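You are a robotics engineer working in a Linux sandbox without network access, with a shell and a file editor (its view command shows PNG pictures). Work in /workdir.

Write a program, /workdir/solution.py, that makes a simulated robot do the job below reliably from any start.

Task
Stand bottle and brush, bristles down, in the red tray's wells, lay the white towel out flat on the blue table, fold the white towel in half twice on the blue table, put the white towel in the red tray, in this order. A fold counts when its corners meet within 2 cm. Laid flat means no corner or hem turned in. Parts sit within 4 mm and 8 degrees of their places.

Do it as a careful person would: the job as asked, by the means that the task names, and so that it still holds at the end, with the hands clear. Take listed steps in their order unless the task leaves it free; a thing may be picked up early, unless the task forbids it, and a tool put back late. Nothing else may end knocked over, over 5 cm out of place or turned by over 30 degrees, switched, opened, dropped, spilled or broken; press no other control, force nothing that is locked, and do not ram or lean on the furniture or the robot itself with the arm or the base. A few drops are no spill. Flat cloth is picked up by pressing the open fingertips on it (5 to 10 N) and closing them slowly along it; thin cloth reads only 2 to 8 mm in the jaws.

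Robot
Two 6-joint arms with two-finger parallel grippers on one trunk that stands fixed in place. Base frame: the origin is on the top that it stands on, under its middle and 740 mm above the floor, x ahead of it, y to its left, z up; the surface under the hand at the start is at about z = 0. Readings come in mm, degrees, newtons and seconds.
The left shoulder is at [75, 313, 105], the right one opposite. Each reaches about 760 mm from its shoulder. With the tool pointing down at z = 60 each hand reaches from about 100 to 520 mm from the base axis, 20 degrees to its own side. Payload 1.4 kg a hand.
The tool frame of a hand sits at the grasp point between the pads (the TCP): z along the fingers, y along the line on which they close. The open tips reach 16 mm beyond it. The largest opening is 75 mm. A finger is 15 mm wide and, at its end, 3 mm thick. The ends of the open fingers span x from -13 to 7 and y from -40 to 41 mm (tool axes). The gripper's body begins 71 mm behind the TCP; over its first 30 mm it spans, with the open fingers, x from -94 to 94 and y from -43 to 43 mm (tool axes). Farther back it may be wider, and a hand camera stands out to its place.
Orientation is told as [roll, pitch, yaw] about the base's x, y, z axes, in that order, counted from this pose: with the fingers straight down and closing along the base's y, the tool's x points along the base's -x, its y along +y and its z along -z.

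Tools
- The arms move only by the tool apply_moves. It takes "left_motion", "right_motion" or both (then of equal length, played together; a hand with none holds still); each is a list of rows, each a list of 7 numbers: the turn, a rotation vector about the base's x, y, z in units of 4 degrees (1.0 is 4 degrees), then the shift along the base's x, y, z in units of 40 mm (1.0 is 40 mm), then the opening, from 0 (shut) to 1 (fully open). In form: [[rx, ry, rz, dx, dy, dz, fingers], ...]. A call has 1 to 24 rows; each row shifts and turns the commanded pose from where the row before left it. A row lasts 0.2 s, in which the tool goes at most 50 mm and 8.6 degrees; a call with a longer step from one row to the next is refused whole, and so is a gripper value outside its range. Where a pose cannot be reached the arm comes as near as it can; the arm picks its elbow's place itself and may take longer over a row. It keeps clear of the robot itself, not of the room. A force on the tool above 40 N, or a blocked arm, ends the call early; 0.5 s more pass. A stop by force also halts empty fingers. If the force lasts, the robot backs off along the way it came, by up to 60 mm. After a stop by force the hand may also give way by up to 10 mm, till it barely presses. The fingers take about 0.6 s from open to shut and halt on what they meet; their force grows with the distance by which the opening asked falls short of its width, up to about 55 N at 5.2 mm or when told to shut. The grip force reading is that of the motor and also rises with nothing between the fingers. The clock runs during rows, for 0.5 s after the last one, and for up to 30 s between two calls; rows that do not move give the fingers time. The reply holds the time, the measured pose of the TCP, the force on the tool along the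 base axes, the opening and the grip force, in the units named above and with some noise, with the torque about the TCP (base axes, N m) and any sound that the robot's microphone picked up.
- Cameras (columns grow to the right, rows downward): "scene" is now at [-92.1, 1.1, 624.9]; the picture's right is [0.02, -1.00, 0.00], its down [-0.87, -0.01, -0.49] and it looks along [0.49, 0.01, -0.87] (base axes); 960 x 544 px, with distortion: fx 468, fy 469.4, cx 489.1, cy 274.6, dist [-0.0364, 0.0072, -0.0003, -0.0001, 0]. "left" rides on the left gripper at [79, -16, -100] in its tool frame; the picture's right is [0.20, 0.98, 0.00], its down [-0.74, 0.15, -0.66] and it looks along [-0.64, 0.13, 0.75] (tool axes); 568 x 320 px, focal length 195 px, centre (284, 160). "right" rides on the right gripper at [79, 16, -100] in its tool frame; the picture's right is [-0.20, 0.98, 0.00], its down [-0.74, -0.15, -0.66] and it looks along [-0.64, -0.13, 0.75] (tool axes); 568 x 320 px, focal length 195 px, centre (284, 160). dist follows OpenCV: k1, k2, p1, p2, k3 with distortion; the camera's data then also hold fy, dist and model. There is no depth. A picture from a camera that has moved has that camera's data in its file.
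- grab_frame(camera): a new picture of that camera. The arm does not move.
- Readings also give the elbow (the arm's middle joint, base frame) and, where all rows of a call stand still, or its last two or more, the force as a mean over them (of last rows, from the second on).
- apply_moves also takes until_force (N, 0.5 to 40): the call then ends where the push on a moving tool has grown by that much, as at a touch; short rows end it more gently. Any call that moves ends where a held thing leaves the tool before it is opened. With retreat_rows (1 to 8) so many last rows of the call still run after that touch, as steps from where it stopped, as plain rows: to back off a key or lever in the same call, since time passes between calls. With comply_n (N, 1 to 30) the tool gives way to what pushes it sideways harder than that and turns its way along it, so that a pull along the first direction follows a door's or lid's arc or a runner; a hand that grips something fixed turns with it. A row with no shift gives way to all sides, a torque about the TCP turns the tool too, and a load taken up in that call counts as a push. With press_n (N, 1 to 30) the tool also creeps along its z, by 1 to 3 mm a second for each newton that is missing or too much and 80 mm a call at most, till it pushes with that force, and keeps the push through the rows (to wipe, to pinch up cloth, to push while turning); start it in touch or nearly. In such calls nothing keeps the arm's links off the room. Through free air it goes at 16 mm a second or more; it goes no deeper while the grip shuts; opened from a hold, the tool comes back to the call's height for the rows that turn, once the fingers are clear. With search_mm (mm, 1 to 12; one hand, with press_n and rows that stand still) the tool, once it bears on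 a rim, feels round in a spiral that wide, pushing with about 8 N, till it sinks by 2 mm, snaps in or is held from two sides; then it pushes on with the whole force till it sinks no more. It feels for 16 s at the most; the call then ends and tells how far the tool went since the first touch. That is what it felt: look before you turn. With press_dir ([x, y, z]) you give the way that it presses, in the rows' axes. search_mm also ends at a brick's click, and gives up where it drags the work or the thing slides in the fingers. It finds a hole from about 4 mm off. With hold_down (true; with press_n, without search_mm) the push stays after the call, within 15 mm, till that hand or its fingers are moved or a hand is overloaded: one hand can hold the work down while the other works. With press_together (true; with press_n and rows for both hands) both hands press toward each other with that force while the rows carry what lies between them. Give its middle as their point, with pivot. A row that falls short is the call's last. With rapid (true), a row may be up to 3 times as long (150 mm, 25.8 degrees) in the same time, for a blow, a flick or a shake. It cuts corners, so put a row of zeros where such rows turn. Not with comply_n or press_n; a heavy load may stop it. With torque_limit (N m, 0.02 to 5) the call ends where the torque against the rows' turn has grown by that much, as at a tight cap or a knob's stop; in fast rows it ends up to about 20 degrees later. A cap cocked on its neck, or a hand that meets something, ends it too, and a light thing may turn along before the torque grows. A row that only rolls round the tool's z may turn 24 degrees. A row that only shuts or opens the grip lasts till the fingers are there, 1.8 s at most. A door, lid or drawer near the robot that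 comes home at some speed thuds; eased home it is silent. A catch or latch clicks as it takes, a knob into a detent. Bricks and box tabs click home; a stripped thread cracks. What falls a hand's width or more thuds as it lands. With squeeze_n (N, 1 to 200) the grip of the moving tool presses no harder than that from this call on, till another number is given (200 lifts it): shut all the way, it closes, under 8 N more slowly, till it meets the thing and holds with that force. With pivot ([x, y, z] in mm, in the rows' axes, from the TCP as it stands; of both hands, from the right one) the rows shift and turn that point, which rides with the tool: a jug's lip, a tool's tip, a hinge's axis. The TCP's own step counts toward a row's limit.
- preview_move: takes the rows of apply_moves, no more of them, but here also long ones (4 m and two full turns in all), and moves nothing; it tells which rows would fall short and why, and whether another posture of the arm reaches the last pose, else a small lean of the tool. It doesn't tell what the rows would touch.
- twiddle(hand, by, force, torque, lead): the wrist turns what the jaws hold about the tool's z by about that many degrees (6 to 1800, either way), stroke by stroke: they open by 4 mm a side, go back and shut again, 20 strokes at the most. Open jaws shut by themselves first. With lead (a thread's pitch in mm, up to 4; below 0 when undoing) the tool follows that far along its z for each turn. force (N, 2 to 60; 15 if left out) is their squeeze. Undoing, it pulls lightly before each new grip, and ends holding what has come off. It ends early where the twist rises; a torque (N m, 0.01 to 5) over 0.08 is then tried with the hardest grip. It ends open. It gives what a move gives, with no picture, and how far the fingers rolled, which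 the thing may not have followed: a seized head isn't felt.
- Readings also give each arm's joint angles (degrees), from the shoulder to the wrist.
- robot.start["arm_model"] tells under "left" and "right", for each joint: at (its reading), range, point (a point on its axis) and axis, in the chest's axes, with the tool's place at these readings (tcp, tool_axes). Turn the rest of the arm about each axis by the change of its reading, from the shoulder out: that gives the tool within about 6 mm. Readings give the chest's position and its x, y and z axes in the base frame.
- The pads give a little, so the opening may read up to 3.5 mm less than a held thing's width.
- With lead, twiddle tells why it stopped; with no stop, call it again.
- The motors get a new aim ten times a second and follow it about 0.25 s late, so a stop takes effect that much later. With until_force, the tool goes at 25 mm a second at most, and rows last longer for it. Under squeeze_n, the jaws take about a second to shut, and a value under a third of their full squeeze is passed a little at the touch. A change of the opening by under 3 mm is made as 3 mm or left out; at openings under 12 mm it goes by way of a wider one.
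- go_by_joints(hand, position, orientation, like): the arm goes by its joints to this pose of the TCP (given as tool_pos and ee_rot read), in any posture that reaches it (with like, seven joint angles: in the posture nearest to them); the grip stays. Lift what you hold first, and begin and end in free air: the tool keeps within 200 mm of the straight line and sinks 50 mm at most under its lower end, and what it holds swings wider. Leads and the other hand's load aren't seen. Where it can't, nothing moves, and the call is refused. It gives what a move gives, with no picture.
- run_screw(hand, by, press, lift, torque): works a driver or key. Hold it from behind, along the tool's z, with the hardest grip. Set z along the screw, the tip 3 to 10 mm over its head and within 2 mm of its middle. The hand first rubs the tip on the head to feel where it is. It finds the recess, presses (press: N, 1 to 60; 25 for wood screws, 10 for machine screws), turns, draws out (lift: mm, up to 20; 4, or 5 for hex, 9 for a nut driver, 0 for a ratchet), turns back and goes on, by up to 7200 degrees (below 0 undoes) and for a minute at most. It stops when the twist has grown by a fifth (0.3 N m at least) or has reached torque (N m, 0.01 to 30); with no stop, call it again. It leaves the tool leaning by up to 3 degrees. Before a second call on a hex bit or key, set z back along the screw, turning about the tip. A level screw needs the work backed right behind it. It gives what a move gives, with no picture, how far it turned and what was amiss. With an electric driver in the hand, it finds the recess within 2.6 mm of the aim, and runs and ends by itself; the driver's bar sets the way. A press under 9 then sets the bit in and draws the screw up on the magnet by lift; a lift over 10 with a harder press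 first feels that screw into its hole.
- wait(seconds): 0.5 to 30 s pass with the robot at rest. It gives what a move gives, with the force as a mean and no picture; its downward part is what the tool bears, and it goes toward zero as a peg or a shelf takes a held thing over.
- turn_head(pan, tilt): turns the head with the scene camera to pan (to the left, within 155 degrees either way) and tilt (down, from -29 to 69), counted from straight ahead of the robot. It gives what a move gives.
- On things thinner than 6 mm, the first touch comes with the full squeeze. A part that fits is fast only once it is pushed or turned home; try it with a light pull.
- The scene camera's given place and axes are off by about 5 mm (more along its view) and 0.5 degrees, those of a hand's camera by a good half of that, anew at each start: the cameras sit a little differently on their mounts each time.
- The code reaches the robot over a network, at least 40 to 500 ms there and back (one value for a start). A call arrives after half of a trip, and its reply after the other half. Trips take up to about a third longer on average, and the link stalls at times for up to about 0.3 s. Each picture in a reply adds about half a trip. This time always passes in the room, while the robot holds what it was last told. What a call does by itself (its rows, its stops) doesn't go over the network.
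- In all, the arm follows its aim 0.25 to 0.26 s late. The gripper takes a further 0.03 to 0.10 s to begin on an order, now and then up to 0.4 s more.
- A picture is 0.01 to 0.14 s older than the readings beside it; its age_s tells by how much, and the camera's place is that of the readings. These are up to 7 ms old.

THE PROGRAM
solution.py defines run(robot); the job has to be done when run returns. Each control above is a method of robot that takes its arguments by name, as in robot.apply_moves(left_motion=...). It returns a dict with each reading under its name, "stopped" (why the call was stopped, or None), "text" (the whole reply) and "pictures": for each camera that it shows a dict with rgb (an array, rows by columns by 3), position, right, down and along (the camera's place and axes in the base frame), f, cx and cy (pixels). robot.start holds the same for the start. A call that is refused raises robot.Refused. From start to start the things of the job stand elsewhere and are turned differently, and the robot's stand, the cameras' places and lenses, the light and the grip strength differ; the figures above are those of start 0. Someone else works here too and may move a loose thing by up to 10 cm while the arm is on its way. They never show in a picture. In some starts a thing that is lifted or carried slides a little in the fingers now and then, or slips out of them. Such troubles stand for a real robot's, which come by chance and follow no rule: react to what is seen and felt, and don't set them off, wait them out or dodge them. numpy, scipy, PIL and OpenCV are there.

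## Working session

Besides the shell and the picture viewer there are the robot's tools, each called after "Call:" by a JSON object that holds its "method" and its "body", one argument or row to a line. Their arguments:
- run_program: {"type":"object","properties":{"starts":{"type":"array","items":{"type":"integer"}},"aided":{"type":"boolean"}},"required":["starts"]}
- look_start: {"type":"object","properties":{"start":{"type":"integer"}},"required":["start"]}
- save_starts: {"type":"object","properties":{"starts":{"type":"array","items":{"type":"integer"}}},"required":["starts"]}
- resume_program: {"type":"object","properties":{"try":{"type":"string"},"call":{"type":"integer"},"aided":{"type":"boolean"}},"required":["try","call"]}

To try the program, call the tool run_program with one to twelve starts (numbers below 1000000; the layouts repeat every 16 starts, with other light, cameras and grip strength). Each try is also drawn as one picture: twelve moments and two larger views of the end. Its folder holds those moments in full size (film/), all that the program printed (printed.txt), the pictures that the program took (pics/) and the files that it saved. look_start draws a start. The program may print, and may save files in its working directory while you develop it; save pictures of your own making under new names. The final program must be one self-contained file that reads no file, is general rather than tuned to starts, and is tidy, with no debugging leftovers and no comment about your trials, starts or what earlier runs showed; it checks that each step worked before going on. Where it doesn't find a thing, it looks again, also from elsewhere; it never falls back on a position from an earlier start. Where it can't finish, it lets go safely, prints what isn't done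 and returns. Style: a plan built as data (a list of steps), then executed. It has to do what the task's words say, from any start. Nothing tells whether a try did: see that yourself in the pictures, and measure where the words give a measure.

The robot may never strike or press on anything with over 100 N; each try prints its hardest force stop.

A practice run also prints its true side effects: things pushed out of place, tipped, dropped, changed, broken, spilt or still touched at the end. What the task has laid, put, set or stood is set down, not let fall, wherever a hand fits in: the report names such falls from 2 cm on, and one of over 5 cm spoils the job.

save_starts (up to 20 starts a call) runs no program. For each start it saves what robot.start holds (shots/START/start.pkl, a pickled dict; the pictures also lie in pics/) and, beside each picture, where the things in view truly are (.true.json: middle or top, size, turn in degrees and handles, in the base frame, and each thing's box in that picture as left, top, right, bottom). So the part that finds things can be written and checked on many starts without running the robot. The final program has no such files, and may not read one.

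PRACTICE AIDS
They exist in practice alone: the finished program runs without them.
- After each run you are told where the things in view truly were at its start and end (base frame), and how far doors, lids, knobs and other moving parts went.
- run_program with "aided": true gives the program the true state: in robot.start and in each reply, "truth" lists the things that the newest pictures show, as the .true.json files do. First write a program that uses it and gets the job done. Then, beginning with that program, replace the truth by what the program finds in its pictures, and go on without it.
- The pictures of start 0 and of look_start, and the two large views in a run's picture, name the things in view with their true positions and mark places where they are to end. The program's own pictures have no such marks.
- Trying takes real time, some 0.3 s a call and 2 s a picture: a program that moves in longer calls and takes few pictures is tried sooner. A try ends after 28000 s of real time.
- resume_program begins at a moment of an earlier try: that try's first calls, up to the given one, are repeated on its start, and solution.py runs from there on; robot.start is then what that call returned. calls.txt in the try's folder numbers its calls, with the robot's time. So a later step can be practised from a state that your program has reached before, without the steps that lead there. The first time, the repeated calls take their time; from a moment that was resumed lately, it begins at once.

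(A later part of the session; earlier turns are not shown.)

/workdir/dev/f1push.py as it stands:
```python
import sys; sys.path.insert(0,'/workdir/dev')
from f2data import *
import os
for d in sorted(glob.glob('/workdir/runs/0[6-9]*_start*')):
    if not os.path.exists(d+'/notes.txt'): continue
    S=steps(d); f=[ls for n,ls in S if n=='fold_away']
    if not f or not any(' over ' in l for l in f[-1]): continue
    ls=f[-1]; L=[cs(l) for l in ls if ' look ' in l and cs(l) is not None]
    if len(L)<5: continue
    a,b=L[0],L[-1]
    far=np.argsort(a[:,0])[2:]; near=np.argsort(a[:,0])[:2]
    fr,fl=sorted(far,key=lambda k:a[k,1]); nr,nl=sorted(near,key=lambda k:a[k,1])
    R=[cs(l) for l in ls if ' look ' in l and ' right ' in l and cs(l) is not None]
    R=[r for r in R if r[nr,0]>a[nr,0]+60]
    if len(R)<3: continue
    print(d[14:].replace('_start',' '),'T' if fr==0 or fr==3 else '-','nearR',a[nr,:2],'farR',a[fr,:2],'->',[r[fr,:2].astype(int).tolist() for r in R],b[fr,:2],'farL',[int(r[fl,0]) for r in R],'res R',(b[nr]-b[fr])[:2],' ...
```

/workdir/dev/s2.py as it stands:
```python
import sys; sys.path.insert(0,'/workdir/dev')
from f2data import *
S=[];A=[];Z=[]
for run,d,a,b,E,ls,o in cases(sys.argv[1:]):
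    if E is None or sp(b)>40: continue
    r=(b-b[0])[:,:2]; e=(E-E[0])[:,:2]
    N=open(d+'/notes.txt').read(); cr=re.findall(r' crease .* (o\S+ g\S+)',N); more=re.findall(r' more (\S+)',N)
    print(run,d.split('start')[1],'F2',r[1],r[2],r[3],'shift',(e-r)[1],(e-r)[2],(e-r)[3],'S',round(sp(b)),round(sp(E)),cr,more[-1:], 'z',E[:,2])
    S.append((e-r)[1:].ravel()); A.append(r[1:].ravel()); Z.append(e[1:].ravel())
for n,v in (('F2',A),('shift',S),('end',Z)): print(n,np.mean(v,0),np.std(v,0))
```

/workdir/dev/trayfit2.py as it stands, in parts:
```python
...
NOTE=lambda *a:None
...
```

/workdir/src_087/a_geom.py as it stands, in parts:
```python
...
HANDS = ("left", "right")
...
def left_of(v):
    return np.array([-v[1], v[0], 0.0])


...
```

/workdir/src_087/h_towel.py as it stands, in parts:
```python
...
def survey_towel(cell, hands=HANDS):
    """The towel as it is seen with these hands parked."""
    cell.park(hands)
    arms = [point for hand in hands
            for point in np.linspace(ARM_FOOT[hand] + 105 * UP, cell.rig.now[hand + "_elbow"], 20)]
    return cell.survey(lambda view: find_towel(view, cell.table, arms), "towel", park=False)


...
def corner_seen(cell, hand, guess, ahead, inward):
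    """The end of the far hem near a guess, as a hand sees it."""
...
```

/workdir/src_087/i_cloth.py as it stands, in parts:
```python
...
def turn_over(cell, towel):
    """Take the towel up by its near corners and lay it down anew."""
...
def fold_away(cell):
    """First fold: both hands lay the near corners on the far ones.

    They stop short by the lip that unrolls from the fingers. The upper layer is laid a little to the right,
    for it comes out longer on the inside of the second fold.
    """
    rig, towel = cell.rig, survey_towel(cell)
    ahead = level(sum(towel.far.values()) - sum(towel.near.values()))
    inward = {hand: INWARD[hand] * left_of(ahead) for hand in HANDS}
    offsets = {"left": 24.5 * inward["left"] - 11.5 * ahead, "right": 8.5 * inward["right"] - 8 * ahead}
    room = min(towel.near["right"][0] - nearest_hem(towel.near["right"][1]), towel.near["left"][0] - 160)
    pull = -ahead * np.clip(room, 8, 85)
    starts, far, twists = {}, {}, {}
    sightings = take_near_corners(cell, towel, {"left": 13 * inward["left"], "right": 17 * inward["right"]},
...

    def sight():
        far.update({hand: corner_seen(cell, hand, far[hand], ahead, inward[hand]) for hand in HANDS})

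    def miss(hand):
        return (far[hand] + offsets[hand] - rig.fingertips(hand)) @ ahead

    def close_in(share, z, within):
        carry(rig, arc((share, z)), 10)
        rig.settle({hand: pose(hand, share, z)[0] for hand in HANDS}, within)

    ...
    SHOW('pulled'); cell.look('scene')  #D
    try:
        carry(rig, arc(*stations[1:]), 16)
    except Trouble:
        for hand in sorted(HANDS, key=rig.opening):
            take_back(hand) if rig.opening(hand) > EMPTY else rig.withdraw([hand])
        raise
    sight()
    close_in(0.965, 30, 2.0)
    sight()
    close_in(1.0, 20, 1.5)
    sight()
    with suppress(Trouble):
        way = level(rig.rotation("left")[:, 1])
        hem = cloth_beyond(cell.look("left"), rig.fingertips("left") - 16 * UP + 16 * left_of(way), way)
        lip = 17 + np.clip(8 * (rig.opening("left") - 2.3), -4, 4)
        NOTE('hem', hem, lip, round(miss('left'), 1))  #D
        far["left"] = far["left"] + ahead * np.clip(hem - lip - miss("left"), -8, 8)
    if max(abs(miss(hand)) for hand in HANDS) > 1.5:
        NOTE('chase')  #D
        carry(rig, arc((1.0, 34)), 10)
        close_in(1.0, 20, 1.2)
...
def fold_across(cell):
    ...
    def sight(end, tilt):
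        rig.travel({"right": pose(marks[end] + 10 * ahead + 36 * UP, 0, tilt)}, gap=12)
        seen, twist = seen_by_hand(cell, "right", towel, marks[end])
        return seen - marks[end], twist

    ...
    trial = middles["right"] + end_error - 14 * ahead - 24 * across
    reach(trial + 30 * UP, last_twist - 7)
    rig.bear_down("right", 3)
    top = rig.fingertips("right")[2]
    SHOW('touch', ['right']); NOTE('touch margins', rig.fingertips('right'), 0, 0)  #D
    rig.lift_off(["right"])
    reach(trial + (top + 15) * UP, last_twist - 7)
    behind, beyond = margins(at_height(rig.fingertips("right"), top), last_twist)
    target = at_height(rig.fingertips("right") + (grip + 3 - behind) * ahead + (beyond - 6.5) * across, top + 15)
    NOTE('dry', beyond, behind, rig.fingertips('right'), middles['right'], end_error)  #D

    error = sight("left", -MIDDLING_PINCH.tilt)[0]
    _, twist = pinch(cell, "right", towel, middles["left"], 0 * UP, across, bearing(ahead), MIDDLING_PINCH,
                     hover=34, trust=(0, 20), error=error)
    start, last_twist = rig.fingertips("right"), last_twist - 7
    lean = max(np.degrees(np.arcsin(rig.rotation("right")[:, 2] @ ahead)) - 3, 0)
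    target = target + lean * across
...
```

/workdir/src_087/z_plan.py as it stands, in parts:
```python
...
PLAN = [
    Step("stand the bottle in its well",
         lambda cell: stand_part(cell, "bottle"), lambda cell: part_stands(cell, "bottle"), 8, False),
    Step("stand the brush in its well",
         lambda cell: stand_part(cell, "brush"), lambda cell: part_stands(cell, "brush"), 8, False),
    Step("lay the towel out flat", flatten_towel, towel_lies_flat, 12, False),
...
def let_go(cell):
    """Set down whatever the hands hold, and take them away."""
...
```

```bash
cd /workdir; python3 - <<'E'
def rep(f,a,b):
    s=open(f).read(); assert s.count(a)==1,(f,a,s.count(a)); open(f,'w').write(s.replace(a,b))
f='src/i_cloth.py'
rep(f,'''    for it comes out longer on the inside of the second fold.
''','''    for it comes out longer on the inside of the second fold; less so where that drags the lower layer along.
''')
rep(f,'''    def sight():
        far.update({hand: corner_seen(cell, hand, far[hand], ahead, inward[hand]) for hand in HANDS})
''','''    def sight():
        """Follow the far corners; gives how much the right one has moved ahead."""
        before = far["right"]
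        far.update({hand: corner_seen(cell, hand, far[hand], ahead, inward[hand]) for hand in HANDS})
        return (far["right"] - before) @ ahead
''')
rep(f,'''    sight()
    close_in(0.965, 30, 2.0)
    sight()
    close_in(1.0, 20, 1.5)
    sight()
''','''    sight()
    for station in ((0.965, 30, 2.0), (1.0, 20, 1.5)):
        close_in(*station)
        easing = np.clip(0.45 * (sight() - 4), 0, 4.5)
        NOTE('easing', easing)  #D
        offsets["left"] += easing * left_of(ahead)
        offsets["right"] += easing * (left_of(ahead) + 0.6 * ahead)
''')
rep(f,'(grip + 3 - behind) * ahead + (beyond - 6.5) * across','(grip + 2 - behind) * ahead + (beyond - 5.5) * across')
E
cat > dev/pturn.py <<'E'

_flat=towel_lies_flat; _TURNED=[False]
def _flat2(cell):
    ok=_flat(cell)
    if ok and not _TURNED[0]:
        _TURNED[0]=True
        NOTE('STEP forced turn')
        try: turn_over(cell,survey_towel(cell)); cell.towel_was='laid'
        except Trouble as t: print('forced',t); let_go(cell); cell.towel_was='missed'
        return _flat(cell)
    return ok
PLAN[2]=PLAN[2]._replace(worked=_flat2)
E
bash dev/mk2.sh pturn
```

```text
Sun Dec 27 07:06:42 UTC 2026
```

Call:
{"method": "run_program", "body": {
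  "starts": [16,17,19,20,21,23,24,27,28,29,30,31],
  "aided": true
}}

```text
start 16: the program ran to its end; ended at 446 s after 289 calls; force stops 0; side effects: none; picture: runs/088_start16/film.png
truly, at the start (base frame, mm): green spotter bottle middle [471.0, 396.0, 62.0], turned 180.0 degrees; tamping brush middle [511.0, 201.0, 53.0], turned -144.0 degrees; white towel middle [343.0, -215.0, 9.0], its own corners [[350.0, -307.0, 9.0], [555.0, -96.0, 18.0], [234.0, -71.0, 3.0], [179.0, -355.0, 3.0]], 67% lying open; blue table top [265.0, 10.0, 0.0], turned -90.0 degrees; red tray top [265.0, 168.0, 4.0], turned 90.0 degrees; red tray middle [265.0, 200.0, 18.0], turned 90.0 degrees; red carpet disc middle [291.0, -570.0, 24.0], turned 90.0 degrees; blue carpet disc middle [237.0, -570.0, 24.0], turned 90.0 degrees; clear press plate middle [255.0, 830.0, 20.0], turned 90.0 degrees; disc stand middle [210.0, -570.0, 9.0], turned 90.0 degrees; clear press plate middle [165.0, 830.0, 20.0], turned 90.0 degrees; green carpet disc middle [183.0, -570.0, 24.0], turned 90.0 degrees; plate board middle [165.0, 830.0, 9.0], turned 90.0 degrees; collecting vial middle [300.0, -665.0, 28.0], turned 90.0 degrees; yellow carpet disc middle [129.0, -570.0, 24.0], turned 90.0 degrees; collecting vial middle [248.0, -665.0, 28.0], turned 90.0 degrees
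truly, at the end (base frame, mm): green spotter bottle middle [220.0, 331.0, 66.0], turned -149.0 degrees; tamping brush middle [311.0, 332.0, 57.0], turned -90.0 degrees; white towel middle [273.0, 169.0, 17.0], its own corners [[352.0, 78.0, 7.0], [348.0, 74.0, 12.0], [348.0, 69.0, 17.0], [353.0, 76.0, 22.0]], 26% lying open; blue table top [265.0, 10.0, 0.0], turned -90.0 degrees; red tray top [265.0, 168.0, 4.0], turned 90.0 degrees; white extractor lid middle [65.0, -745.0, 21.0], turned 90.0 degrees; leaflet middle [-109.0, -870.0, 133.0], turned 90.0 degrees; collecting vial middle [144.0, -665.0, 28.0], turned 90.0 degrees; collecting vial middle [196.0, -665.0, 28.0], turned 90.0 degrees; residue extractor middle [222.0, -860.0, 46.0], turned 90.0 degrees; yellow carpet disc middle [129.0, -570.0, 24.0], turned 90.0 degrees; collecting vial middle [248.0, -665.0, 28.0], turned 90.0 degrees; green carpet disc middle [183.0, -570.0, 24.0], turned 90.0 degrees; disc stand middle [210.0, -570.0, 9.0], turned 90.0 degrees; blue carpet disc middle [237.0, -570.0, 24.0], turned 90.0 degrees; collecting vial middle [300.0, -665.0, 28.0], turned 90.0 degrees

start 17: the program ran to its end; ended at 571 s after 349 calls; force stops 0; side effects: none; picture: runs/088_start17/film.png
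truly, at the start (base frame, mm): green spotter bottle middle [452.0, 267.0, 62.0], turned 42.0 degrees; tamping brush middle [479.0, 104.0, 53.0], turned 165.0 degrees; white towel middle [327.0, -183.0, 9.0], its own corners [[318.0, -276.0, 9.0], [557.0, -104.0, 18.0], [245.0, -23.0, 3.0], [141.0, -293.0, 3.0]], 67% lying open; blue table top [265.0, 10.0, 0.0], turned -90.0 degrees; red tray top [265.0, 168.0, 4.0], turned 90.0 degrees; red tray middle [265.0, 200.0, 18.0], turned 90.0 degrees; red carpet disc middle [291.0, -570.0, 24.0], turned 90.0 degrees; blue carpet disc middle [237.0, -570.0, 24.0], turned 90.0 degrees; disc stand middle [210.0, -570.0, 9.0], turned 90.0 degrees; green carpet disc middle [183.0, -570.0, 24.0], turned 90.0 degrees; clear press plate middle [255.0, 830.0, 20.0], turned 90.0 degrees; clear press plate middle [165.0, 830.0, 20.0], turned 90.0 degrees; plate board middle [165.0, 830.0, 9.0], turned 90.0 degrees; collecting vial middle [300.0, -665.0, 28.0], turned 90.0 degrees; yellow carpet disc middle [129.0, -570.0, 24.0], turned 90.0 degrees; collecting vial middle [248.0, -665.0, 28.0], turned 90.0 degrees
truly, at the end (base frame, mm): green spotter bottle middle [220.0, 331.0, 66.0], turned 0.0 degrees; tamping brush middle [311.0, 331.0, 57.0], turned -90.0 degrees; white towel middle [267.0, 174.0, 16.0], its own corners [[345.0, 80.0, 7.0], [343.0, 81.0, 13.0], [336.0, 67.0, 14.0], [342.0, 81.0, 24.0]], 26% lying open; blue table top [265.0, 10.0, 0.0], turned -90.0 degrees; red tray top [265.0, 167.0, 4.0], turned 90.0 degrees; white extractor lid middle [65.0, -745.0, 21.0], turned 90.0 degrees; leaflet middle [-109.0, -870.0, 133.0], turned 90.0 degrees; collecting vial middle [144.0, -665.0, 28.0], turned 90.0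 degrees; collecting vial middle [196.0, -665.0, 28.0], turned 90.0 degrees; residue extractor middle [222.0, -860.0, 46.0], turned 90.0 degrees; yellow carpet disc middle [129.0, -570.0, 24.0], turned 90.0 degrees; collecting vial middle [248.0, -665.0, 28.0], turned 90.0 degrees; green carpet disc middle [183.0, -570.0, 24.0], turned 90.0 degrees; disc stand middle [210.0, -570.0, 9.0], turned 90.0 degrees; blue carpet disc middle [237.0, -570.0, 24.0], turned 90.0 degrees; collecting vial middle [300.0, -665.0, 28.0], turned 90.0 degrees

start 19: the program ran to its end; ended at 481 s after 302 calls; force stops 0; side effects: none; picture: runs/088_start19/film.png
truly, at the start (base frame, mm): green spotter bottle middle [426.0, 75.0, 62.0], turned -162.0 degrees; tamping brush middle [414.0, 279.0, 53.0], turned -138.0 degrees; white towel middle [285.0, -236.0, 9.0], its own corners [[341.0, -310.0, 9.0], [401.0, -22.0, 18.0], [116.0, -173.0, 3.0], [222.0, -443.0, 3.0]], 67% lying open; blue table top [265.0, 10.0, 0.0], turned -90.0 degrees; red tray top [265.0, 168.0, 4.0], turned 90.0 degrees; red tray middle [265.0, 200.0, 18.0], turned 90.0 degrees; red carpet disc middle [291.0, -570.0, 24.0], turned 90.0 degrees; blue carpet disc middle [237.0, -570.0, 24.0], turned 90.0 degrees; disc stand middle [210.0, -570.0, 9.0], turned 90.0 degrees; green carpet disc middle [183.0, -570.0, 24.0], turned 90.0 degrees; collecting vial middle [300.0, -665.0, 28.0], turned 90.0 degrees; yellow carpet disc middle [129.0, -570.0, 24.0], turned 90.0 degrees; collecting vial middle [248.0, -665.0, 28.0], turned 90.0 degrees; collecting vial middle [196.0, -665.0, 28.0], turned 90.0 degrees
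truly, at the end (base frame, mm): green spotter bottle middle [219.0, 331.0, 66.0], turned -173.0 degrees; tamping brush middle [311.0, 331.0, 57.0], turned -91.0 degrees; white towel middle [267.0, 170.0, 16.0], its own corners [[350.0, 88.0, 8.0], [347.0, 84.0, 13.0], [351.0, 73.0, 18.0], [358.0, 87.0, 22.0]], 27% lying open; blue table top [265.0, 10.0, 0.0], turned -90.0 degrees; red tray top [265.0, 168.0, 4.0], turned 90.0 degrees; white extractor lid middle [65.0, -745.0, 21.0], turned 90.0 degrees; collecting vial middle [144.0, -665.0, 28.0], turned 90.0 degrees; leaflet middle [-109.0, -870.0, 133.0], turned 90.0 degrees; collecting vial middle [196.0, -665.0, 28.0], turned 90.0 degrees; yellow carpet disc middle [129.0, -570.0, 24.0], turned 90.0 degrees; residue extractor middle [222.0, -860.0, 46.0], turned 90.0 degrees; collecting vial middle [248.0, -665.0, 28.0], turned 90.0 degrees; green carpet disc middle [183.0, -570.0, 24.0], turned 90.0 degrees; plate board middle [165.0, 830.0, 9.0], turned 90.0 degrees; disc stand middle [210.0, -570.0, 9.0], turned 90.0 degrees; blue carpet disc middle [237.0, -570.0, 24.0], turned 90.0 degrees

start 20: the program ran to its end; ended at 507 s after 342 calls; force stops 0; side effects: none; picture: runs/088_start20/film.png
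truly, at the start (base frame, mm): green spotter bottle middle [413.0, 335.0, 62.0], turned -110.0 degrees; tamping brush middle [459.0, 2.0, 53.0], turned 8.0 degrees; white towel middle [270.0, -149.0, 9.0], its own corners [[302.0, -236.0, 9.0], [442.0, 22.0, 19.0], [127.0, -39.0, 3.0], [149.0, -328.0, 3.0]], 67% lying open; blue table top [265.0, 10.0, 0.0], turned -90.0 degrees; red tray top [265.0, 168.0, 4.0], turned 90.0 degrees; red tray middle [265.0, 200.0, 18.0], turned 90.0 degrees; red carpet disc middle [291.0, -570.0, 24.0], turned 90.0 degrees; blue carpet disc middle [237.0, -570.0, 24.0], turned 90.0 degrees; disc stand middle [210.0, -570.0, 9.0], turned 90.0 degrees; green carpet disc middle [183.0, -570.0, 24.0], turned 90.0 degrees; clear press plate middle [255.0, 830.0, 20.0], turned 90.0 degrees; clear press plate middle [165.0, 830.0, 20.0], turned 90.0 degrees; plate board middle [165.0, 830.0, 9.0], turned 90.0 degrees; collecting vial middle [300.0, -665.0, 28.0], turned 90.0 degrees; yellow carpet disc middle [129.0, -570.0, 24.0], turned 90.0 degrees; collecting vial middle [248.0, -665.0, 28.0], turned 90.0 degrees
truly, at the end (base frame, mm): green spotter bottle middle [221.0, 330.0, 66.0], turned -69.0 degrees; tamping brush middle [311.0, 331.0, 57.0], turned 90.0 degrees; white towel middle [258.0, 170.0, 17.0], its own corners [[342.0, 78.0, 13.0], [340.0, 83.0, 7.0], [343.0, 90.0, 24.0], [341.0, 80.0, 19.0]], 27% lying open; blue table top [265.0, 10.0, 0.0], turned -90.0 degrees; red tray top [265.0, 168.0, 4.0], turned 90.0 degrees; white extractor lid middle [65.0, -745.0, 21.0], turned 90.0 degrees; leaflet middle [-109.0, -870.0, 133.0], turned 90.0 degrees; collecting vial middle [144.0, -665.0, 28.0], turned 90.0 degrees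; collecting vial middle [196.0, -665.0, 28.0], turned 90.0 degrees; clear press plate middle [75.0, 830.0, 20.0], turned 90.0 degrees; residue extractor middle [222.0, -860.0, 46.0], turned 90.0 degrees; yellow carpet disc middle [129.0, -570.0, 24.0], turned 90.0 degrees; collecting vial middle [248.0, -665.0, 28.0], turned 90.0 degrees; plate board middle [165.0, 830.0, 9.0], turned 90.0 degrees; green carpet disc middle [183.0, -570.0, 24.0], turned 90.0 degrees; disc stand middle [210.0, -570.0, 9.0], turned 90.0 degrees

start 21: the program ran to its end; ended at 506 s after 320 calls; force stops 0; side effects: none; picture: runs/088_start21/film.png
truly, at the start (base frame, mm): green spotter bottle middle [493.0, -15.0, 62.0], turned -85.0 degrees; tamping brush middle [527.0, 221.0, 53.0], turned -32.0 degrees; white towel middle [319.0, -284.0, 9.0], its own corners [[321.0, -377.0, 9.0], [538.0, -178.0, 18.0], [219.0, -135.0, 3.0], [147.0, -416.0, 3.0]], 67% lying open; blue table top [265.0, -40.0, 0.0], turned -90.0 degrees; red tray top [265.0, 118.0, 4.0], turned 90.0 degrees; red tray middle [265.0, 150.0, 18.0], turned 90.0 degrees; red carpet disc middle [291.0, -620.0, 24.0], turned 90.0 degrees; blue carpet disc middle [237.0, -620.0, 24.0], turned 90.0 degrees; disc stand middle [210.0, -620.0, 9.0], turned 90.0 degrees; green carpet disc middle [183.0, -620.0, 24.0], turned 90.0 degrees; yellow carpet disc middle [129.0, -620.0, 24.0], turned 90.0 degrees; collecting vial middle [300.0, -715.0, 28.0], turned 90.0 degrees
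truly, at the end (base frame, mm): green spotter bottle middle [220.0, 281.0, 66.0], turned -110.0 degrees; tamping brush middle [310.0, 281.0, 57.0], turned -91.0 degrees; white towel middle [269.0, 137.0, 17.0], its own corners [[343.0, 44.0, 7.0], [354.0, 53.0, 12.0], [347.0, 35.0, 14.0], [351.0, 56.0, 23.0]], 27% lying open; blue table top [265.0, -40.0, 0.0], turned -90.0 degrees; red tray top [265.0, 118.0, 4.0], turned 90.0 degrees; white extractor lid middle [65.0, -795.0, 21.0], turned 90.0 degrees; collecting vial middle [144.0, -715.0, 28.0], turned 90.0 degrees; clear press plate middle [75.0, 780.0, 20.0], turned 90.0 degrees; leaflet middle [-109.0, -920.0, 133.0], turned 90.0 degrees; collecting vial middle [196.0, -715.0, 28.0], turned 90.0 degrees; yellow carpet disc middle [129.0, -620.0, 24.0], turned 90.0 degrees; plate board middle [165.0, 780.0, 9.0], turned 90.0 degrees; green carpet disc middle [183.0, -620.0, 24.0], turned 90.0 degrees; collecting vial middle [248.0, -715.0, 28.0], turned 90.0 degrees; residue extractor middle [222.0, -910.0, 46.0], turned 90.0 degrees; disc stand middle [210.0, -620.0, 9.0], turned 90.0 degrees

start 23: the program ran to its end; ended at 471 s after 305 calls; force stops 0; side effects: none; picture: runs/088_start23/film.png
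truly, at the start (base frame, mm): green spotter bottle middle [450.0, 3.0, 62.0], turned 151.0 degrees; tamping brush middle [516.0, 230.0, 53.0], turned -33.0 degrees; white towel middle [265.0, -324.0, 9.0], its own corners [[280.0, -415.0, 9.0], [468.0, -189.0, 18.0], [146.0, -188.0, 3.0], [112.0, -476.0, 3.0]], 67% lying open; blue table top [265.0, -90.0, 0.0], turned -90.0 degrees; red tray top [265.0, 68.0, 4.0], turned 90.0 degrees; red tray middle [265.0, 100.0, 18.0], turned 90.0 degrees; red carpet disc middle [291.0, -670.0, 24.0], turned 90.0 degrees; blue carpet disc middle [237.0, -670.0, 24.0], turned 90.0 degrees; disc stand middle [210.0, -670.0, 9.0], turned 90.0 degrees; green carpet disc middle [183.0, -670.0, 24.0], turned 90.0 degrees
truly, at the end (base frame, mm): green spotter bottle middle [221.0, 230.0, 66.0], turned 112.0 degrees; tamping brush middle [310.0, 231.0, 57.0], turned -89.0 degrees; white towel middle [271.0, 82.0, 16.0], its own corners [[358.0, 7.0, 7.0], [360.0, 2.0, 12.0], [358.0, -12.0, 14.0], [359.0, 3.0, 23.0]], 27% lying open; blue table top [265.0, -90.0, 0.0], turned -90.0 degrees; red tray top [265.0, 68.0, 4.0], turned 90.0 degrees; clear press plate middle [75.0, 730.0, 20.0], turned 90.0 degrees; white extractor lid middle [65.0, -845.0, 21.0], turned 90.0 degrees; collecting vial middle [144.0, -765.0, 28.0], turned 90.0 degrees; yellow carpet disc middle [129.0, -670.0, 24.0], turned 90.0 degrees; plate board middle [165.0, 730.0, 9.0], turned 90.0 degrees; collecting vial middle [196.0, -765.0, 28.0], turned 90.0 degrees; green carpet disc middle [183.0, -670.0, 24.0], turned 90.0 degrees; leaflet middle [-109.0, -970.0, 133.0], turned 90.0 degrees; clear press plate middle [255.0, 730.0, 20.0], turned 90.0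 degrees; collecting vial middle [248.0, -765.0, 28.0], turned 90.0 degrees; disc stand middle [210.0, -670.0, 9.0], turned 90.0 degrees

start 24: the program ran to its end; ended at 536 s after 345 calls; force stops 0; side effects: none; picture: runs/088_start24/film.png
truly, at the start (base frame, mm): green spotter bottle middle [464.0, 70.0, 62.0], turned -161.0 degrees; tamping brush middle [482.0, 248.0, 53.0], turned 1.0 degrees; white towel middle [281.0, -312.0, 9.0], its own corners [[329.0, -391.0, 9.0], [418.0, -111.0, 18.0], [119.0, -232.0, 3.0], [197.0, -511.0, 3.0]], 66% lying open; blue table top [265.0, -90.0, 0.0], turned -90.0 degrees; red tray top [265.0, 68.0, 4.0], turned 90.0 degrees; red tray middle [265.0, 100.0, 18.0], turned 90.0 degrees; red carpet disc middle [291.0, -670.0, 24.0], turned 90.0 degrees; blue carpet disc middle [237.0, -670.0, 24.0], turned 90.0 degrees; disc stand middle [210.0, -670.0, 9.0], turned 90.0 degrees; green carpet disc middle [183.0, -670.0, 24.0], turned 90.0 degrees
truly, at the end (base frame, mm): green spotter bottle middle [220.0, 231.0, 66.0], turned -122.0 degrees; tamping brush middle [310.0, 231.0, 57.0], turned -90.0 degrees; white towel middle [273.0, 70.0, 17.0], its own corners [[355.0, -18.0, 7.0], [342.0, -25.0, 13.0], [352.0, -31.0, 16.0], [356.0, -20.0, 21.0]], 27% lying open; blue table top [265.0, -90.0, 0.0], turned -90.0 degrees; red tray top [265.0, 67.0, 4.0], turned 90.0 degrees; clear press plate middle [75.0, 730.0, 20.0], turned 90.0 degrees; collecting vial middle [144.0, -765.0, 28.0], turned 90.0 degrees; white extractor lid middle [65.0, -845.0, 21.0], turned 90.0 degrees; yellow carpet disc middle [129.0, -670.0, 24.0], turned 90.0 degrees; collecting vial middle [196.0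, -765.0, 28.0], turned 90.0 degrees; plate board middle [165.0, 730.0, 9.0], turned 90.0 degrees; green carpet disc middle [183.0, -670.0, 24.0], turned 90.0 degrees; disc stand middle [210.0, -670.0, 9.0], turned 90.0 degrees; collecting vial middle [248.0, -765.0, 28.0], turned 90.0 degrees; blue carpet disc middle [237.0, -670.0, 24.0], turned 90.0 degrees; leaflet middle [-109.0, -970.0, 133.0], turned 90.0 degrees

start 27: the program ran to its end; ended at 731 s after 382 calls; force stops 0; side effects: none; picture: runs/088_start27/film.png
truly, at the start (base frame, mm): green spotter bottle middle [423.0, 241.0, 62.0], turned -60.0 degrees; tamping brush middle [512.0, 304.0, 53.0], turned 76.0 degrees; white towel middle [294.0, -281.0, 9.0], its own corners [[349.0, -356.0, 9.0], [411.0, -68.0, 18.0], [125.0, -217.0, 3.0], [230.0, -487.0, 3.0]], 67% lying open; blue table top [265.0, -40.0, 0.0], turned -90.0 degrees; red tray top [265.0, 118.0, 4.0], turned 90.0 degrees; red tray middle [265.0, 150.0, 18.0], turned 90.0 degrees; red carpet disc middle [291.0, -620.0, 24.0], turned 90.0 degrees; blue carpet disc middle [237.0, -620.0, 24.0], turned 90.0 degrees; disc stand middle [210.0, -620.0, 9.0], turned 90.0 degrees; green carpet disc middle [183.0, -620.0, 24.0], turned 90.0 degrees; yellow carpet disc middle [129.0, -620.0, 24.0], turned 90.0 degrees; collecting vial middle [300.0, -715.0, 28.0], turned 90.0 degrees
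truly, at the end (base frame, mm): green spotter bottle middle [220.0, 281.0, 66.0], turned -21.0 degrees; tamping brush middle [310.0, 281.0, 57.0], turned 88.0 degrees; white towel middle [271.0, 134.0, 16.0], its own corners [[353.0, 48.0, 11.0], [357.0, 55.0, 7.0], [356.0, 46.0, 27.0], [360.0, 48.0, 13.0]], 27% lying open; blue table top [265.0, -40.0, 0.0], turned -90.0 degrees; red tray top [265.0, 118.0, 4.0], turned 90.0 degrees; white extractor lid middle [65.0, -795.0, 21.0], turned 90.0 degrees; collecting vial middle [144.0, -715.0, 28.0], turned 90.0 degrees; clear press plate middle [75.0, 780.0, 20.0], turned 90.0 degrees; leaflet middle [-109.0, -920.0, 133.0], turned 90.0 degrees; yellow carpet disc middle [129.0, -620.0, 24.0], turned 90.0 degrees; collecting vial middle [196.0, -715.0, 28.0], turned 90.0 degrees; plate board middle [165.0, 780.0, 9.0], turned 90.0 degrees; green carpet disc middle [183.0, -620.0, 24.0], turned 90.0 degrees; collecting vial middle [248.0, -715.0, 28.0], turned 90.0 degrees; residue extractor middle [222.0, -910.0, 46.0], turned 90.0 degrees; clear press plate middle [255.0, 780.0, 20.0], turned 90.0 degrees

start 28: the program ran to its end; ended at 510 s after 299 calls; force stops 0; side effects: none; picture: runs/088_start28/film.png
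truly, at the start (base frame, mm): green spotter bottle middle [416.0, 241.0, 62.0], turned -156.0 degrees; tamping brush middle [432.0, 111.0, 53.0], turned -105.0 degrees; white towel middle [322.0, -236.0, 9.0], its own corners [[321.0, -329.0, 9.0], [544.0, -138.0, 18.0], [227.0, -83.0, 3.0], [146.0, -362.0, 3.0]], 67% lying open; blue table top [265.0, 10.0, 0.0], turned -90.0 degrees; red tray top [265.0, 168.0, 4.0], turned 90.0 degrees; red tray middle [265.0, 200.0, 18.0], turned 90.0 degrees; red carpet disc middle [291.0, -570.0, 24.0], turned 90.0 degrees; blue carpet disc middle [237.0, -570.0, 24.0], turned 90.0 degrees; disc stand middle [210.0, -570.0, 9.0], turned 90.0 degrees; green carpet disc middle [183.0, -570.0, 24.0], turned 90.0 degrees; collecting vial middle [300.0, -665.0, 28.0], turned 90.0 degrees; yellow carpet disc middle [129.0, -570.0, 24.0], turned 90.0 degrees; collecting vial middle [248.0, -665.0, 28.0], turned 90.0 degrees; collecting vial middle [196.0, -665.0, 28.0], turned 90.0 degrees
truly, at the end (base frame, mm): green spotter bottle middle [221.0, 331.0, 66.0], turned 168.0 degrees; tamping brush middle [310.0, 331.0, 57.0], turned -90.0 degrees; white towel middle [272.0, 174.0, 16.0], its own corners [[356.0, 90.0, 7.0], [354.0, 84.0, 12.0], [355.0, 79.0, 17.0], [353.0, 83.0, 23.0]], 27% lying open; blue table top [265.0, 10.0, 0.0], turned -90.0 degrees; red tray top [265.0, 168.0, 4.0], turned 90.0 degrees; white extractor lid middle [65.0, -745.0, 21.0], turned 90.0 degrees; leaflet middle [-109.0, -870.0, 133.0], turned 90.0 degrees; collecting vial middle [144.0, -665.0, 28.0], turned 90.0 degrees; collecting vial middle [196.0, -665.0, 28.0], turned 90.0 degrees; residue extractor middle [222.0, -860.0, 46.0],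 turned 90.0 degrees; yellow carpet disc middle [129.0, -570.0, 24.0], turned 90.0 degrees; plate board middle [165.0, 830.0, 9.0], turned 90.0 degrees; collecting vial middle [248.0, -665.0, 28.0], turned 90.0 degrees; green carpet disc middle [183.0, -570.0, 24.0], turned 90.0 degrees; disc stand middle [210.0, -570.0, 9.0], turned 90.0 degrees; blue carpet disc middle [237.0, -570.0, 24.0], turned 90.0 degrees

start 29: the program ran to its end; ended at 520 s after 357 calls; force stops 0; side effects: none; picture: runs/088_start29/film.png
truly, at the start (base frame, mm): green spotter bottle middle [494.0, 352.0, 62.0], turned -1.0 degrees; tamping brush middle [427.0, 180.0, 53.0], turned 75.0 degrees; white towel middle [329.0, -194.0, 9.0], its own corners [[340.0, -286.0, 9.0], [536.0, -66.0, 18.0], [214.0, -54.0, 3.0], [171.0, -341.0, 3.0]], 67% lying open; blue table top [265.0, 10.0, 0.0], turned -90.0 degrees; red tray top [265.0, 168.0, 4.0], turned 90.0 degrees; red tray middle [265.0, 200.0, 18.0], turned 90.0 degrees; red carpet disc middle [291.0, -570.0, 24.0], turned 90.0 degrees; blue carpet disc middle [237.0, -570.0, 24.0], turned 90.0 degrees; disc stand middle [210.0, -570.0, 9.0], turned 90.0 degrees; clear press plate middle [255.0, 830.0, 20.0], turned 90.0 degrees; green carpet disc middle [183.0, -570.0, 24.0], turned 90.0 degrees; clear press plate middle [165.0, 830.0, 20.0], turned 90.0 degrees; plate board middle [165.0, 830.0, 9.0], turned 90.0 degrees; collecting vial middle [300.0, -665.0, 28.0], turned 90.0 degrees; yellow carpet disc middle [129.0, -570.0, 24.0], turned 90.0 degrees; clear press plate middle [75.0, 830.0, 20.0], turned 90.0 degrees
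truly, at the end (base frame, mm): green spotter bottle middle [219.0, 331.0, 66.0], turned 43.0 degrees; tamping brush middle [311.0, 331.0, 57.0], turned 90.0 degrees; white towel middle [270.0, 186.0, 17.0], its own corners [[357.0, 110.0, 8.0], [353.0, 103.0, 11.0], [358.0, 97.0, 15.0], [360.0, 102.0, 21.0]], 26% lying open; blue table top [265.0, 10.0, 0.0], turned -90.0 degrees; red tray top [265.0, 168.0, 4.0], turned 90.0 degrees; white extractor lid middle [65.0, -745.0, 21.0], turned 90.0 degrees; leaflet middle [-109.0, -870.0, 133.0], turned 90.0 degrees; collecting vial middle [144.0, -665.0, 28.0], turned 90.0 degrees; clear press plate middle [75.0, 830.0, 20.0], turned 90.0 degrees; collecting vial middle [196.0, -665.0, 28.0], turned 90.0 degrees; residue extractor middle [222.0, -860.0, 46.0], turned 90.0 degrees; yellow carpet disc middle [129.0, -570.0, 24.0], turned 90.0 degrees; plate board middle [165.0, 830.0, 9.0], turned 90.0 degrees; collecting vial middle [248.0, -665.0, 28.0], turned 90.0 degrees; green carpet disc middle [183.0, -570.0, 24.0], turned 90.0 degrees; disc stand middle [210.0, -570.0, 9.0], turned 90.0 degrees
stand the bottle in its well: the bottle is not in the fingers

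start 30: the program ran to its end; ended at 698 s after 446 calls; force stops 0; side effects: none; picture: runs/088_start30/film.png
truly, at the start (base frame, mm): green spotter bottle middle [414.0, 442.0, 62.0], turned -119.0 degrees; tamping brush middle [508.0, 315.0, 53.0], turned 20.0 degrees; white towel middle [238.0, -129.0, 9.0], its own corners [[279.0, -212.0, 9.0], [391.0, 60.0, 18.0], [83.0, -36.0, 3.0], [138.0, -321.0, 3.0]], 67% lying open; blue table top [265.0, 60.0, 0.0], turned -90.0 degrees; red tray top [265.0, 218.0, 4.0], turned 90.0 degrees; red carpet disc middle [291.0, -520.0, 24.0], turned 90.0 degrees; red tray middle [265.0, 250.0, 18.0], turned 90.0 degrees; blue carpet disc middle [237.0, -520.0, 24.0], turned 90.0 degrees; disc stand middle [210.0, -520.0, 9.0], turned 90.0 degrees; green carpet disc middle [183.0, -520.0, 24.0], turned 90.0 degrees; collecting vial middle [300.0, -615.0, 28.0], turned 90.0 degrees; yellow carpet disc middle [129.0, -520.0, 24.0], turned 90.0 degrees; collecting vial middle [248.0, -615.0, 28.0], turned 90.0 degrees; clear press plate middle [165.0, 880.0, 20.0], turned 90.0 degrees; clear press plate middle [255.0, 880.0, 20.0], turned 90.0 degrees; plate board middle [165.0, 880.0, 9.0], turned 90.0 degrees
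truly, at the end (base frame, mm): green spotter bottle middle [221.0, 382.0, 66.0], turned -78.0 degrees; tamping brush middle [311.0, 381.0, 57.0], turned 90.0 degrees; white towel middle [265.0, 220.0, 17.0], its own corners [[347.0, 132.0, 8.0], [344.0, 128.0, 12.0], [342.0, 123.0, 17.0], [344.0, 132.0, 24.0]], 27% lying open; blue table top [265.0, 60.0, 0.0], turned -90.0 degrees; red tray top [265.0, 218.0, 4.0], turned 90.0 degrees; leaflet middle [-109.0, -820.0, 133.0], turned 90.0 degrees; white extractor lid middle [65.0, -695.0, 21.0], turned 90.0 degrees; residue extractor middle [222.0, -810.0, 46.0], turned 90.0 degrees; collecting vial middle [196.0, -615.0, 28.0], turned 90.0 degrees; yellow carpet disc middle [129.0, -520.0, 24.0], turned 90.0 degrees; collecting vial middle [248.0, -615.0, 28.0], turned 90.0 degrees; green carpet disc middle [183.0, -520.0, 24.0], turned 90.0 degrees; collecting vial middle [300.0, -615.0, 28.0], turned 90.0 degrees; disc stand middle [210.0, -520.0, 9.0], turned 90.0 degrees; blue carpet disc middle [237.0, -520.0, 24.0], turned 90.0 degrees; red carpet disc middle [291.0, -520.0, 24.0], turned 90.0 degrees

start 31: the program ran to its end; ended at 587 s after 334 calls; force stops 0; side effects: none; picture: runs/088_start31/film.png
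truly, at the start (base frame, mm): green spotter bottle middle [537.0, 229.0, 62.0], turned -44.0 degrees; tamping brush middle [499.0, 307.0, 53.0], turned 177.0 degrees; white towel middle [246.0, -147.0, 9.0], its own corners [[295.0, -226.0, 9.0], [380.0, 56.0, 18.0], [83.0, -69.0, 3.0], [165.0, -348.0, 3.0]], 67% lying open; blue table top [265.0, 110.0, 0.0], turned -90.0 degrees; red tray top [265.0, 268.0, 4.0], turned 90.0 degrees; red tray middle [265.0, 300.0, 18.0], turned 90.0 degrees; red carpet disc middle [291.0, -470.0, 24.0], turned 90.0 degrees; disc stand middle [210.0, -470.0, 9.0], turned 90.0 degrees; green carpet disc middle [183.0, -470.0, 24.0], turned 90.0 degrees; collecting vial middle [300.0, -565.0, 28.0], turned 90.0 degrees; collecting vial middle [248.0, -565.0, 28.0], turned 90.0 degrees; yellow carpet disc middle [129.0, -470.0, 24.0], turned 90.0 degrees; collecting vial middle [196.0, -565.0, 28.0], turned 90.0 degrees; collecting vial middle [144.0, -565.0, 28.0], turned 90.0 degrees
truly, at the end (base frame, mm): green spotter bottle middle [221.0, 432.0, 66.0], turned -53.0 degrees; tamping brush middle [310.0, 431.0, 57.0], turned -90.0 degrees; white towel middle [271.0, 268.0, 17.0], its own corners [[359.0, 182.0, 8.0], [353.0, 179.0, 12.0], [349.0, 171.0, 17.0], [351.0, 185.0, 24.0]], 27% lying open; blue table top [265.0, 110.0, 0.0], turned -90.0 degrees; red tray top [265.0, 268.0, 4.0], turned 90.0 degrees; leaflet middle [-109.0, -770.0, 133.0], turned 90.0 degrees; white extractor lid middle [65.0, -645.0, 21.0], turned 90.0 degrees; residue extractor middle [222.0, -760.0, 46.0], turned 90.0 degrees; collecting vial middle [144.0, -565.0, 28.0], turned 90.0 degrees; collecting vial middle [196.0, -565.0, 28.0],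 turned 90.0 degrees; collecting vial middle [248.0, -565.0, 28.0], turned 90.0 degrees; yellow carpet disc middle [129.0, -470.0, 24.0], turned 90.0 degrees; green carpet disc middle [183.0, -470.0, 24.0], turned 90.0 degrees; collecting vial middle [300.0, -565.0, 28.0], turned 90.0 degrees; disc stand middle [210.0, -470.0, 9.0], turned 90.0 degrees; blue carpet disc middle [237.0, -470.0, 24.0], turned 90.0 degrees
```

```bash
cd /workdir; python3 dev/f1push.py | grep "^088" | cut -c1-250; python3 dev/s2.py 088; for d in runs/088*; do echo $d $(grep -h "easing" $d/notes.txt | awk '{printf "%.1f ", $3}') ; grep -h "flat \[\|STEP forced" $d/notes.txt | cut -c8- | tr '\n' ';'; echo; done
```

```text
088 16 T nearR [ 238. -436.] farR [ 533. -449.] -> [[475, -455], [481, -457], [499, -455]] [ 509. -451.] farL [482, 482, 482] res R [1. 1.] L [ 0. -7.]
088 17 T nearR [ 236. -432.] farR [ 534. -437.] -> [[463, -443], [474, -445], [485, -442]] [ 495. -440.] farL [470, 469, 468] res R [1. 3.] L [-3. -6.]
088 19 T nearR [ 254. -435.] farR [ 546. -432.] -> [[465, -446], [487, -451], [498, -454]] [ 507. -453.] farL [458, 457, 456] res R [1. 0.] L [-2. -7.]
088 20 - nearR [ 240. -449.] farR [ 538. -437.] -> [[460, -444], [461, -444], [462, -444]] [ 469. -441.] farL [461, 461, 462] res R [-3. -2.] L [  0. -10.]
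088 21 T nearR [ 255. -497.] farR [ 545. -486.] -> [[473, -500], [486, -504], [503, -501]] [ 507. -495.] farL [459, 459, 458] res R [14. 10.] L [-3.  6.]
088 23 T nearR [ 234. -515.] farR [ 533. -524.] -> [[464, -538], [475, -541], [492, -544]] [ 499. -543.] farL [484, 484, 484] res R [ 5. -2.] L [  8. -10.]
088 24 T nearR [ 250. -548.] farR [ 545. -536.] -> [[477, -548], [494, -549], [507, -547]] [ 524. -538.] farL [457, 457, 457] res R [-8. -6.] L [ 1. -5.]
088 27 - nearR [ 211. -486.] farR [ 507. -489.] -> [[469, -492], [470, -492], [478, -494]] [ 478. -491.] farL [484, 484, 484] res R [-2. -4.] L [  6. -18.]
088 28 T nearR [ 234. -424.] farR [ 529. -440.] -> [[464, -449], [479, -452], [501, -449]] [ 513. -445.] farL [486, 485, 484] res R [3. 0.] L [ 6. -6.]
088 29 T nearR [ 206. -444.] farR [ 500. -450.] -> [[460, -458], [466, -458], [484, -457]] [ 497. -453.] farL [467, 467, 466] res R [0. 0.] L [  5. -11.]
088 30 T nearR [ 228. -384.] farR [ 525. -399.] -> [[479, -401], [489, -401], [511, -403]] [ 522. -401.] farL [485, 485, 485] res R [-1. -2.] L [ 2. -3.]
088 31 T nearR [ 222. -335.] farR [ 519. -347.] -> [[495, -354], [507, -357], [527, -354]] [ 539. -351.] farL [496, 496, 495] res R [-3. -2.] L [ 2. -5.]
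088 16 F2 [0. 1.] [-1. -7.] [3. 3.] shift [-4. -5.] [-3. -2.] [-2. -5.] S 11 10 ['o8.3 g55.0'] ['0.0'] z [ 7. 12. 17. 22.]
088 17 F2 [0. 1.] [ -8. -11.] [-3.  0.] shift [-2.  0.] [-1. -2.] [0. 1.] S 14 16 ['o8.6 g57.8'] ['0.0'] z [ 7. 13. 14. 24.]
088 19 F2 [0. 0.] [ -1. -16.] [ 8. -1.] shift [-3. -4.] [2. 1.] [0. 0.] S 17 16 ['o7.8 g56.8'] ['0.0'] z [ 8. 13. 18. 22.]
088 20 F2 [ 3. -5.] [ 0. -7.] [0. 3.] shift [-1.  0.] [1. 4.] [3. 4.] S 10 12 ['o8.7 g35.1'] ['8.0'] z [ 7. 13. 19. 24.]
088 21 F2 [14.  8.] [  4. -13.] [8. 7.] shift [-3.  1.] [0. 4.] [0. 5.] S 23 21 ['o8.5 g60.1'] ['18.0'] z [ 7. 12. 14. 23.]
088 23 F2 [ 5. -2.] [ -5. -17.] [-6. -6.] shift [-3. -3.] [ 5. -2.] [7. 2.] S 18 19 ['o7.2 g53.6'] ['26.0'] z [ 7. 12. 14. 23.]
088 24 F2 [-10.  -4.] [ -2. -11.] [-1. -1.] shift [-3. -3.] [-1. -2.] [ 2. -1.] S 11 15 ['o8.6 g54.9'] ['0.0'] z [ 7. 13. 16. 21.]
088 27 F2 [-4. -4.] [ -1. -12.] [-9. -8.] shift [ 0. -3.] [4. 5.] [ 8. -1.] S 12 9 ['o8.8 g28.9'] ['21.0'] z [ 7. 11. 13. 27.]
088 28 F2 [ 2. -2.] [ -2. -10.] [-6. -5.] shift [-4. -4.] [ 1. -1.] [ 3. -2.] S 10 11 ['o8.1 g51.6'] ['0.0'] z [ 7. 12. 17. 23.]
088 29 F2 [-1. -1.] [ -1. -13.] [  1. -10.] shift [-3. -6.] [2. 0.] [2. 2.] S 13 13 ['o7.7 g52.9'] ['20.0'] z [ 8. 11. 15. 21.]
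088 30 F2 [-1. -2.] [-4. -9.] [-4.  0.] shift [-2. -2.] [-1.  0.] [1. 0.] S 10 10 ['o8.7 g59.1'] ['0.0'] z [ 8. 12. 17. 24.]
088 31 F2 [-5. -3.] [-9. -7.] [-10.   3.] shift [-1.  0.] [-1. -4.] [2. 0.] S 11 15 ['o8.8 g52.1'] ['0.0'] z [ 8. 12. 17. 24.]
F2 [  0.2  -1.1  -2.5 -11.1  -1.6  -1.2] [5.6 3.3 3.4 3.2 5.7 4.9]
shift [-2.4 -2.4  0.7  0.1  2.2  0.4] [1.2 2.1 2.2 2.8 2.8 2.6]
end [ -2.2  -3.5  -1.8 -11.    0.6  -0.8] [5.4 4.3 4.3 3.9 4.4 5.9]
runs/088_start16 1.4 4.5
flat [421.  411.6] [297.9 295.8] True 0.991;STEP forced turn;flat [419.8 414.2] [294.9 297.1] True 0.996;
runs/088_start17 2.7 4.0
flat [412.8 404.5] [287.4 289.5] False 0.955;flat [411.9 411.6] [291.4 292.9] True 0.967;STEP forced turn;flat [413.5 407.1] [293.3 292.3] True 0.963;
runs/088_start19 4.5 3.6
flat [416.6 404. ] [291.8 296. ] True 0.968;STEP forced turn;flat [413.7 414.7] [299.1 291.5] True 0.986;
runs/088_start20 0.0 0.0
flat [422.6 410.4] [241.  311.6] False 0.859;flat [421.2 420.2] [305.7 304.1] True 1.019;STEP forced turn;flat [425.  418.1] [303.9 304.9] True 1.03;
runs/088_start21 4.0 4.5
flat [416.5 405.9] [293. 293.] True 0.973;STEP forced turn;flat [414.4 410.6] [297.4 292.5] True 0.984;
runs/088_start23 3.5 4.5
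flat [416.5 408. ] [294.6 299.8] True 0.989;STEP forced turn;flat [418.5 414.1] [298.5 298.7] True 0.998;
runs/088_start24 4.5 4.5
flat [418.3 405.5] [286.1 296.3] True 0.967;STEP forced turn;flat [419.9 414.2] [297.5 295.9] True 0.983;
runs/088_start27 0.0 1.5
flat [401.6 401.5] [182.4 292.2] False 0.826;flat [416.  411.7] [293.1 288.7] True 0.978;STEP forced turn;flat [415.4 406.3] [295.  289.8] True 0.971;flat [416.5 410.4] [295.8 295.5] True 0.979;
runs/088_start28 4.5 4.5
flat [416.6 409.4] [293.4 296.1] True 0.976;STEP forced turn;flat [415.6 415.4] [294.2 296.2] True 0.983;
runs/088_start29 1.1 4.5
flat [425.4 416.6] [295.8 307.1] True 1.021;STEP forced turn;flat [420.8 419.1] [305. 300.] True 1.029;flat [422.8 426. ] [303.1 303.7] True 1.036;
runs/088_start30 3.0 4.5
flat [421.5 410.4] [229.4 300.2] False 0.931;flat [421.9 421.7] [296.2 302.1] True 1.015;STEP forced turn;flat [420.6 419. ] [267.7 303. ] False 0.953;flat [419.1 421.9] [264.4 302.2] False 0.93;flat [423.5 415.8] [231.1 300.8] False 0.969;flat [419.9 421.1] [259.5 298.8] False 0.997;flat [419.1 414.9] [293.9 296.2] True 0.999;flat [421.1 420.8] [301.1 300.7] True 1.012;
runs/088_start31 3.4 4.5
flat [419.4 409.1] [292.6 284.7] True 0.974;flat [418.3 416. ] [299.1 297.2] True 1.003;STEP forced turn;flat [418.9 417. ] [301.6 304. ] True 1.001;flat [418.1 421.3] [300.7 304. ] True 1.009;
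```

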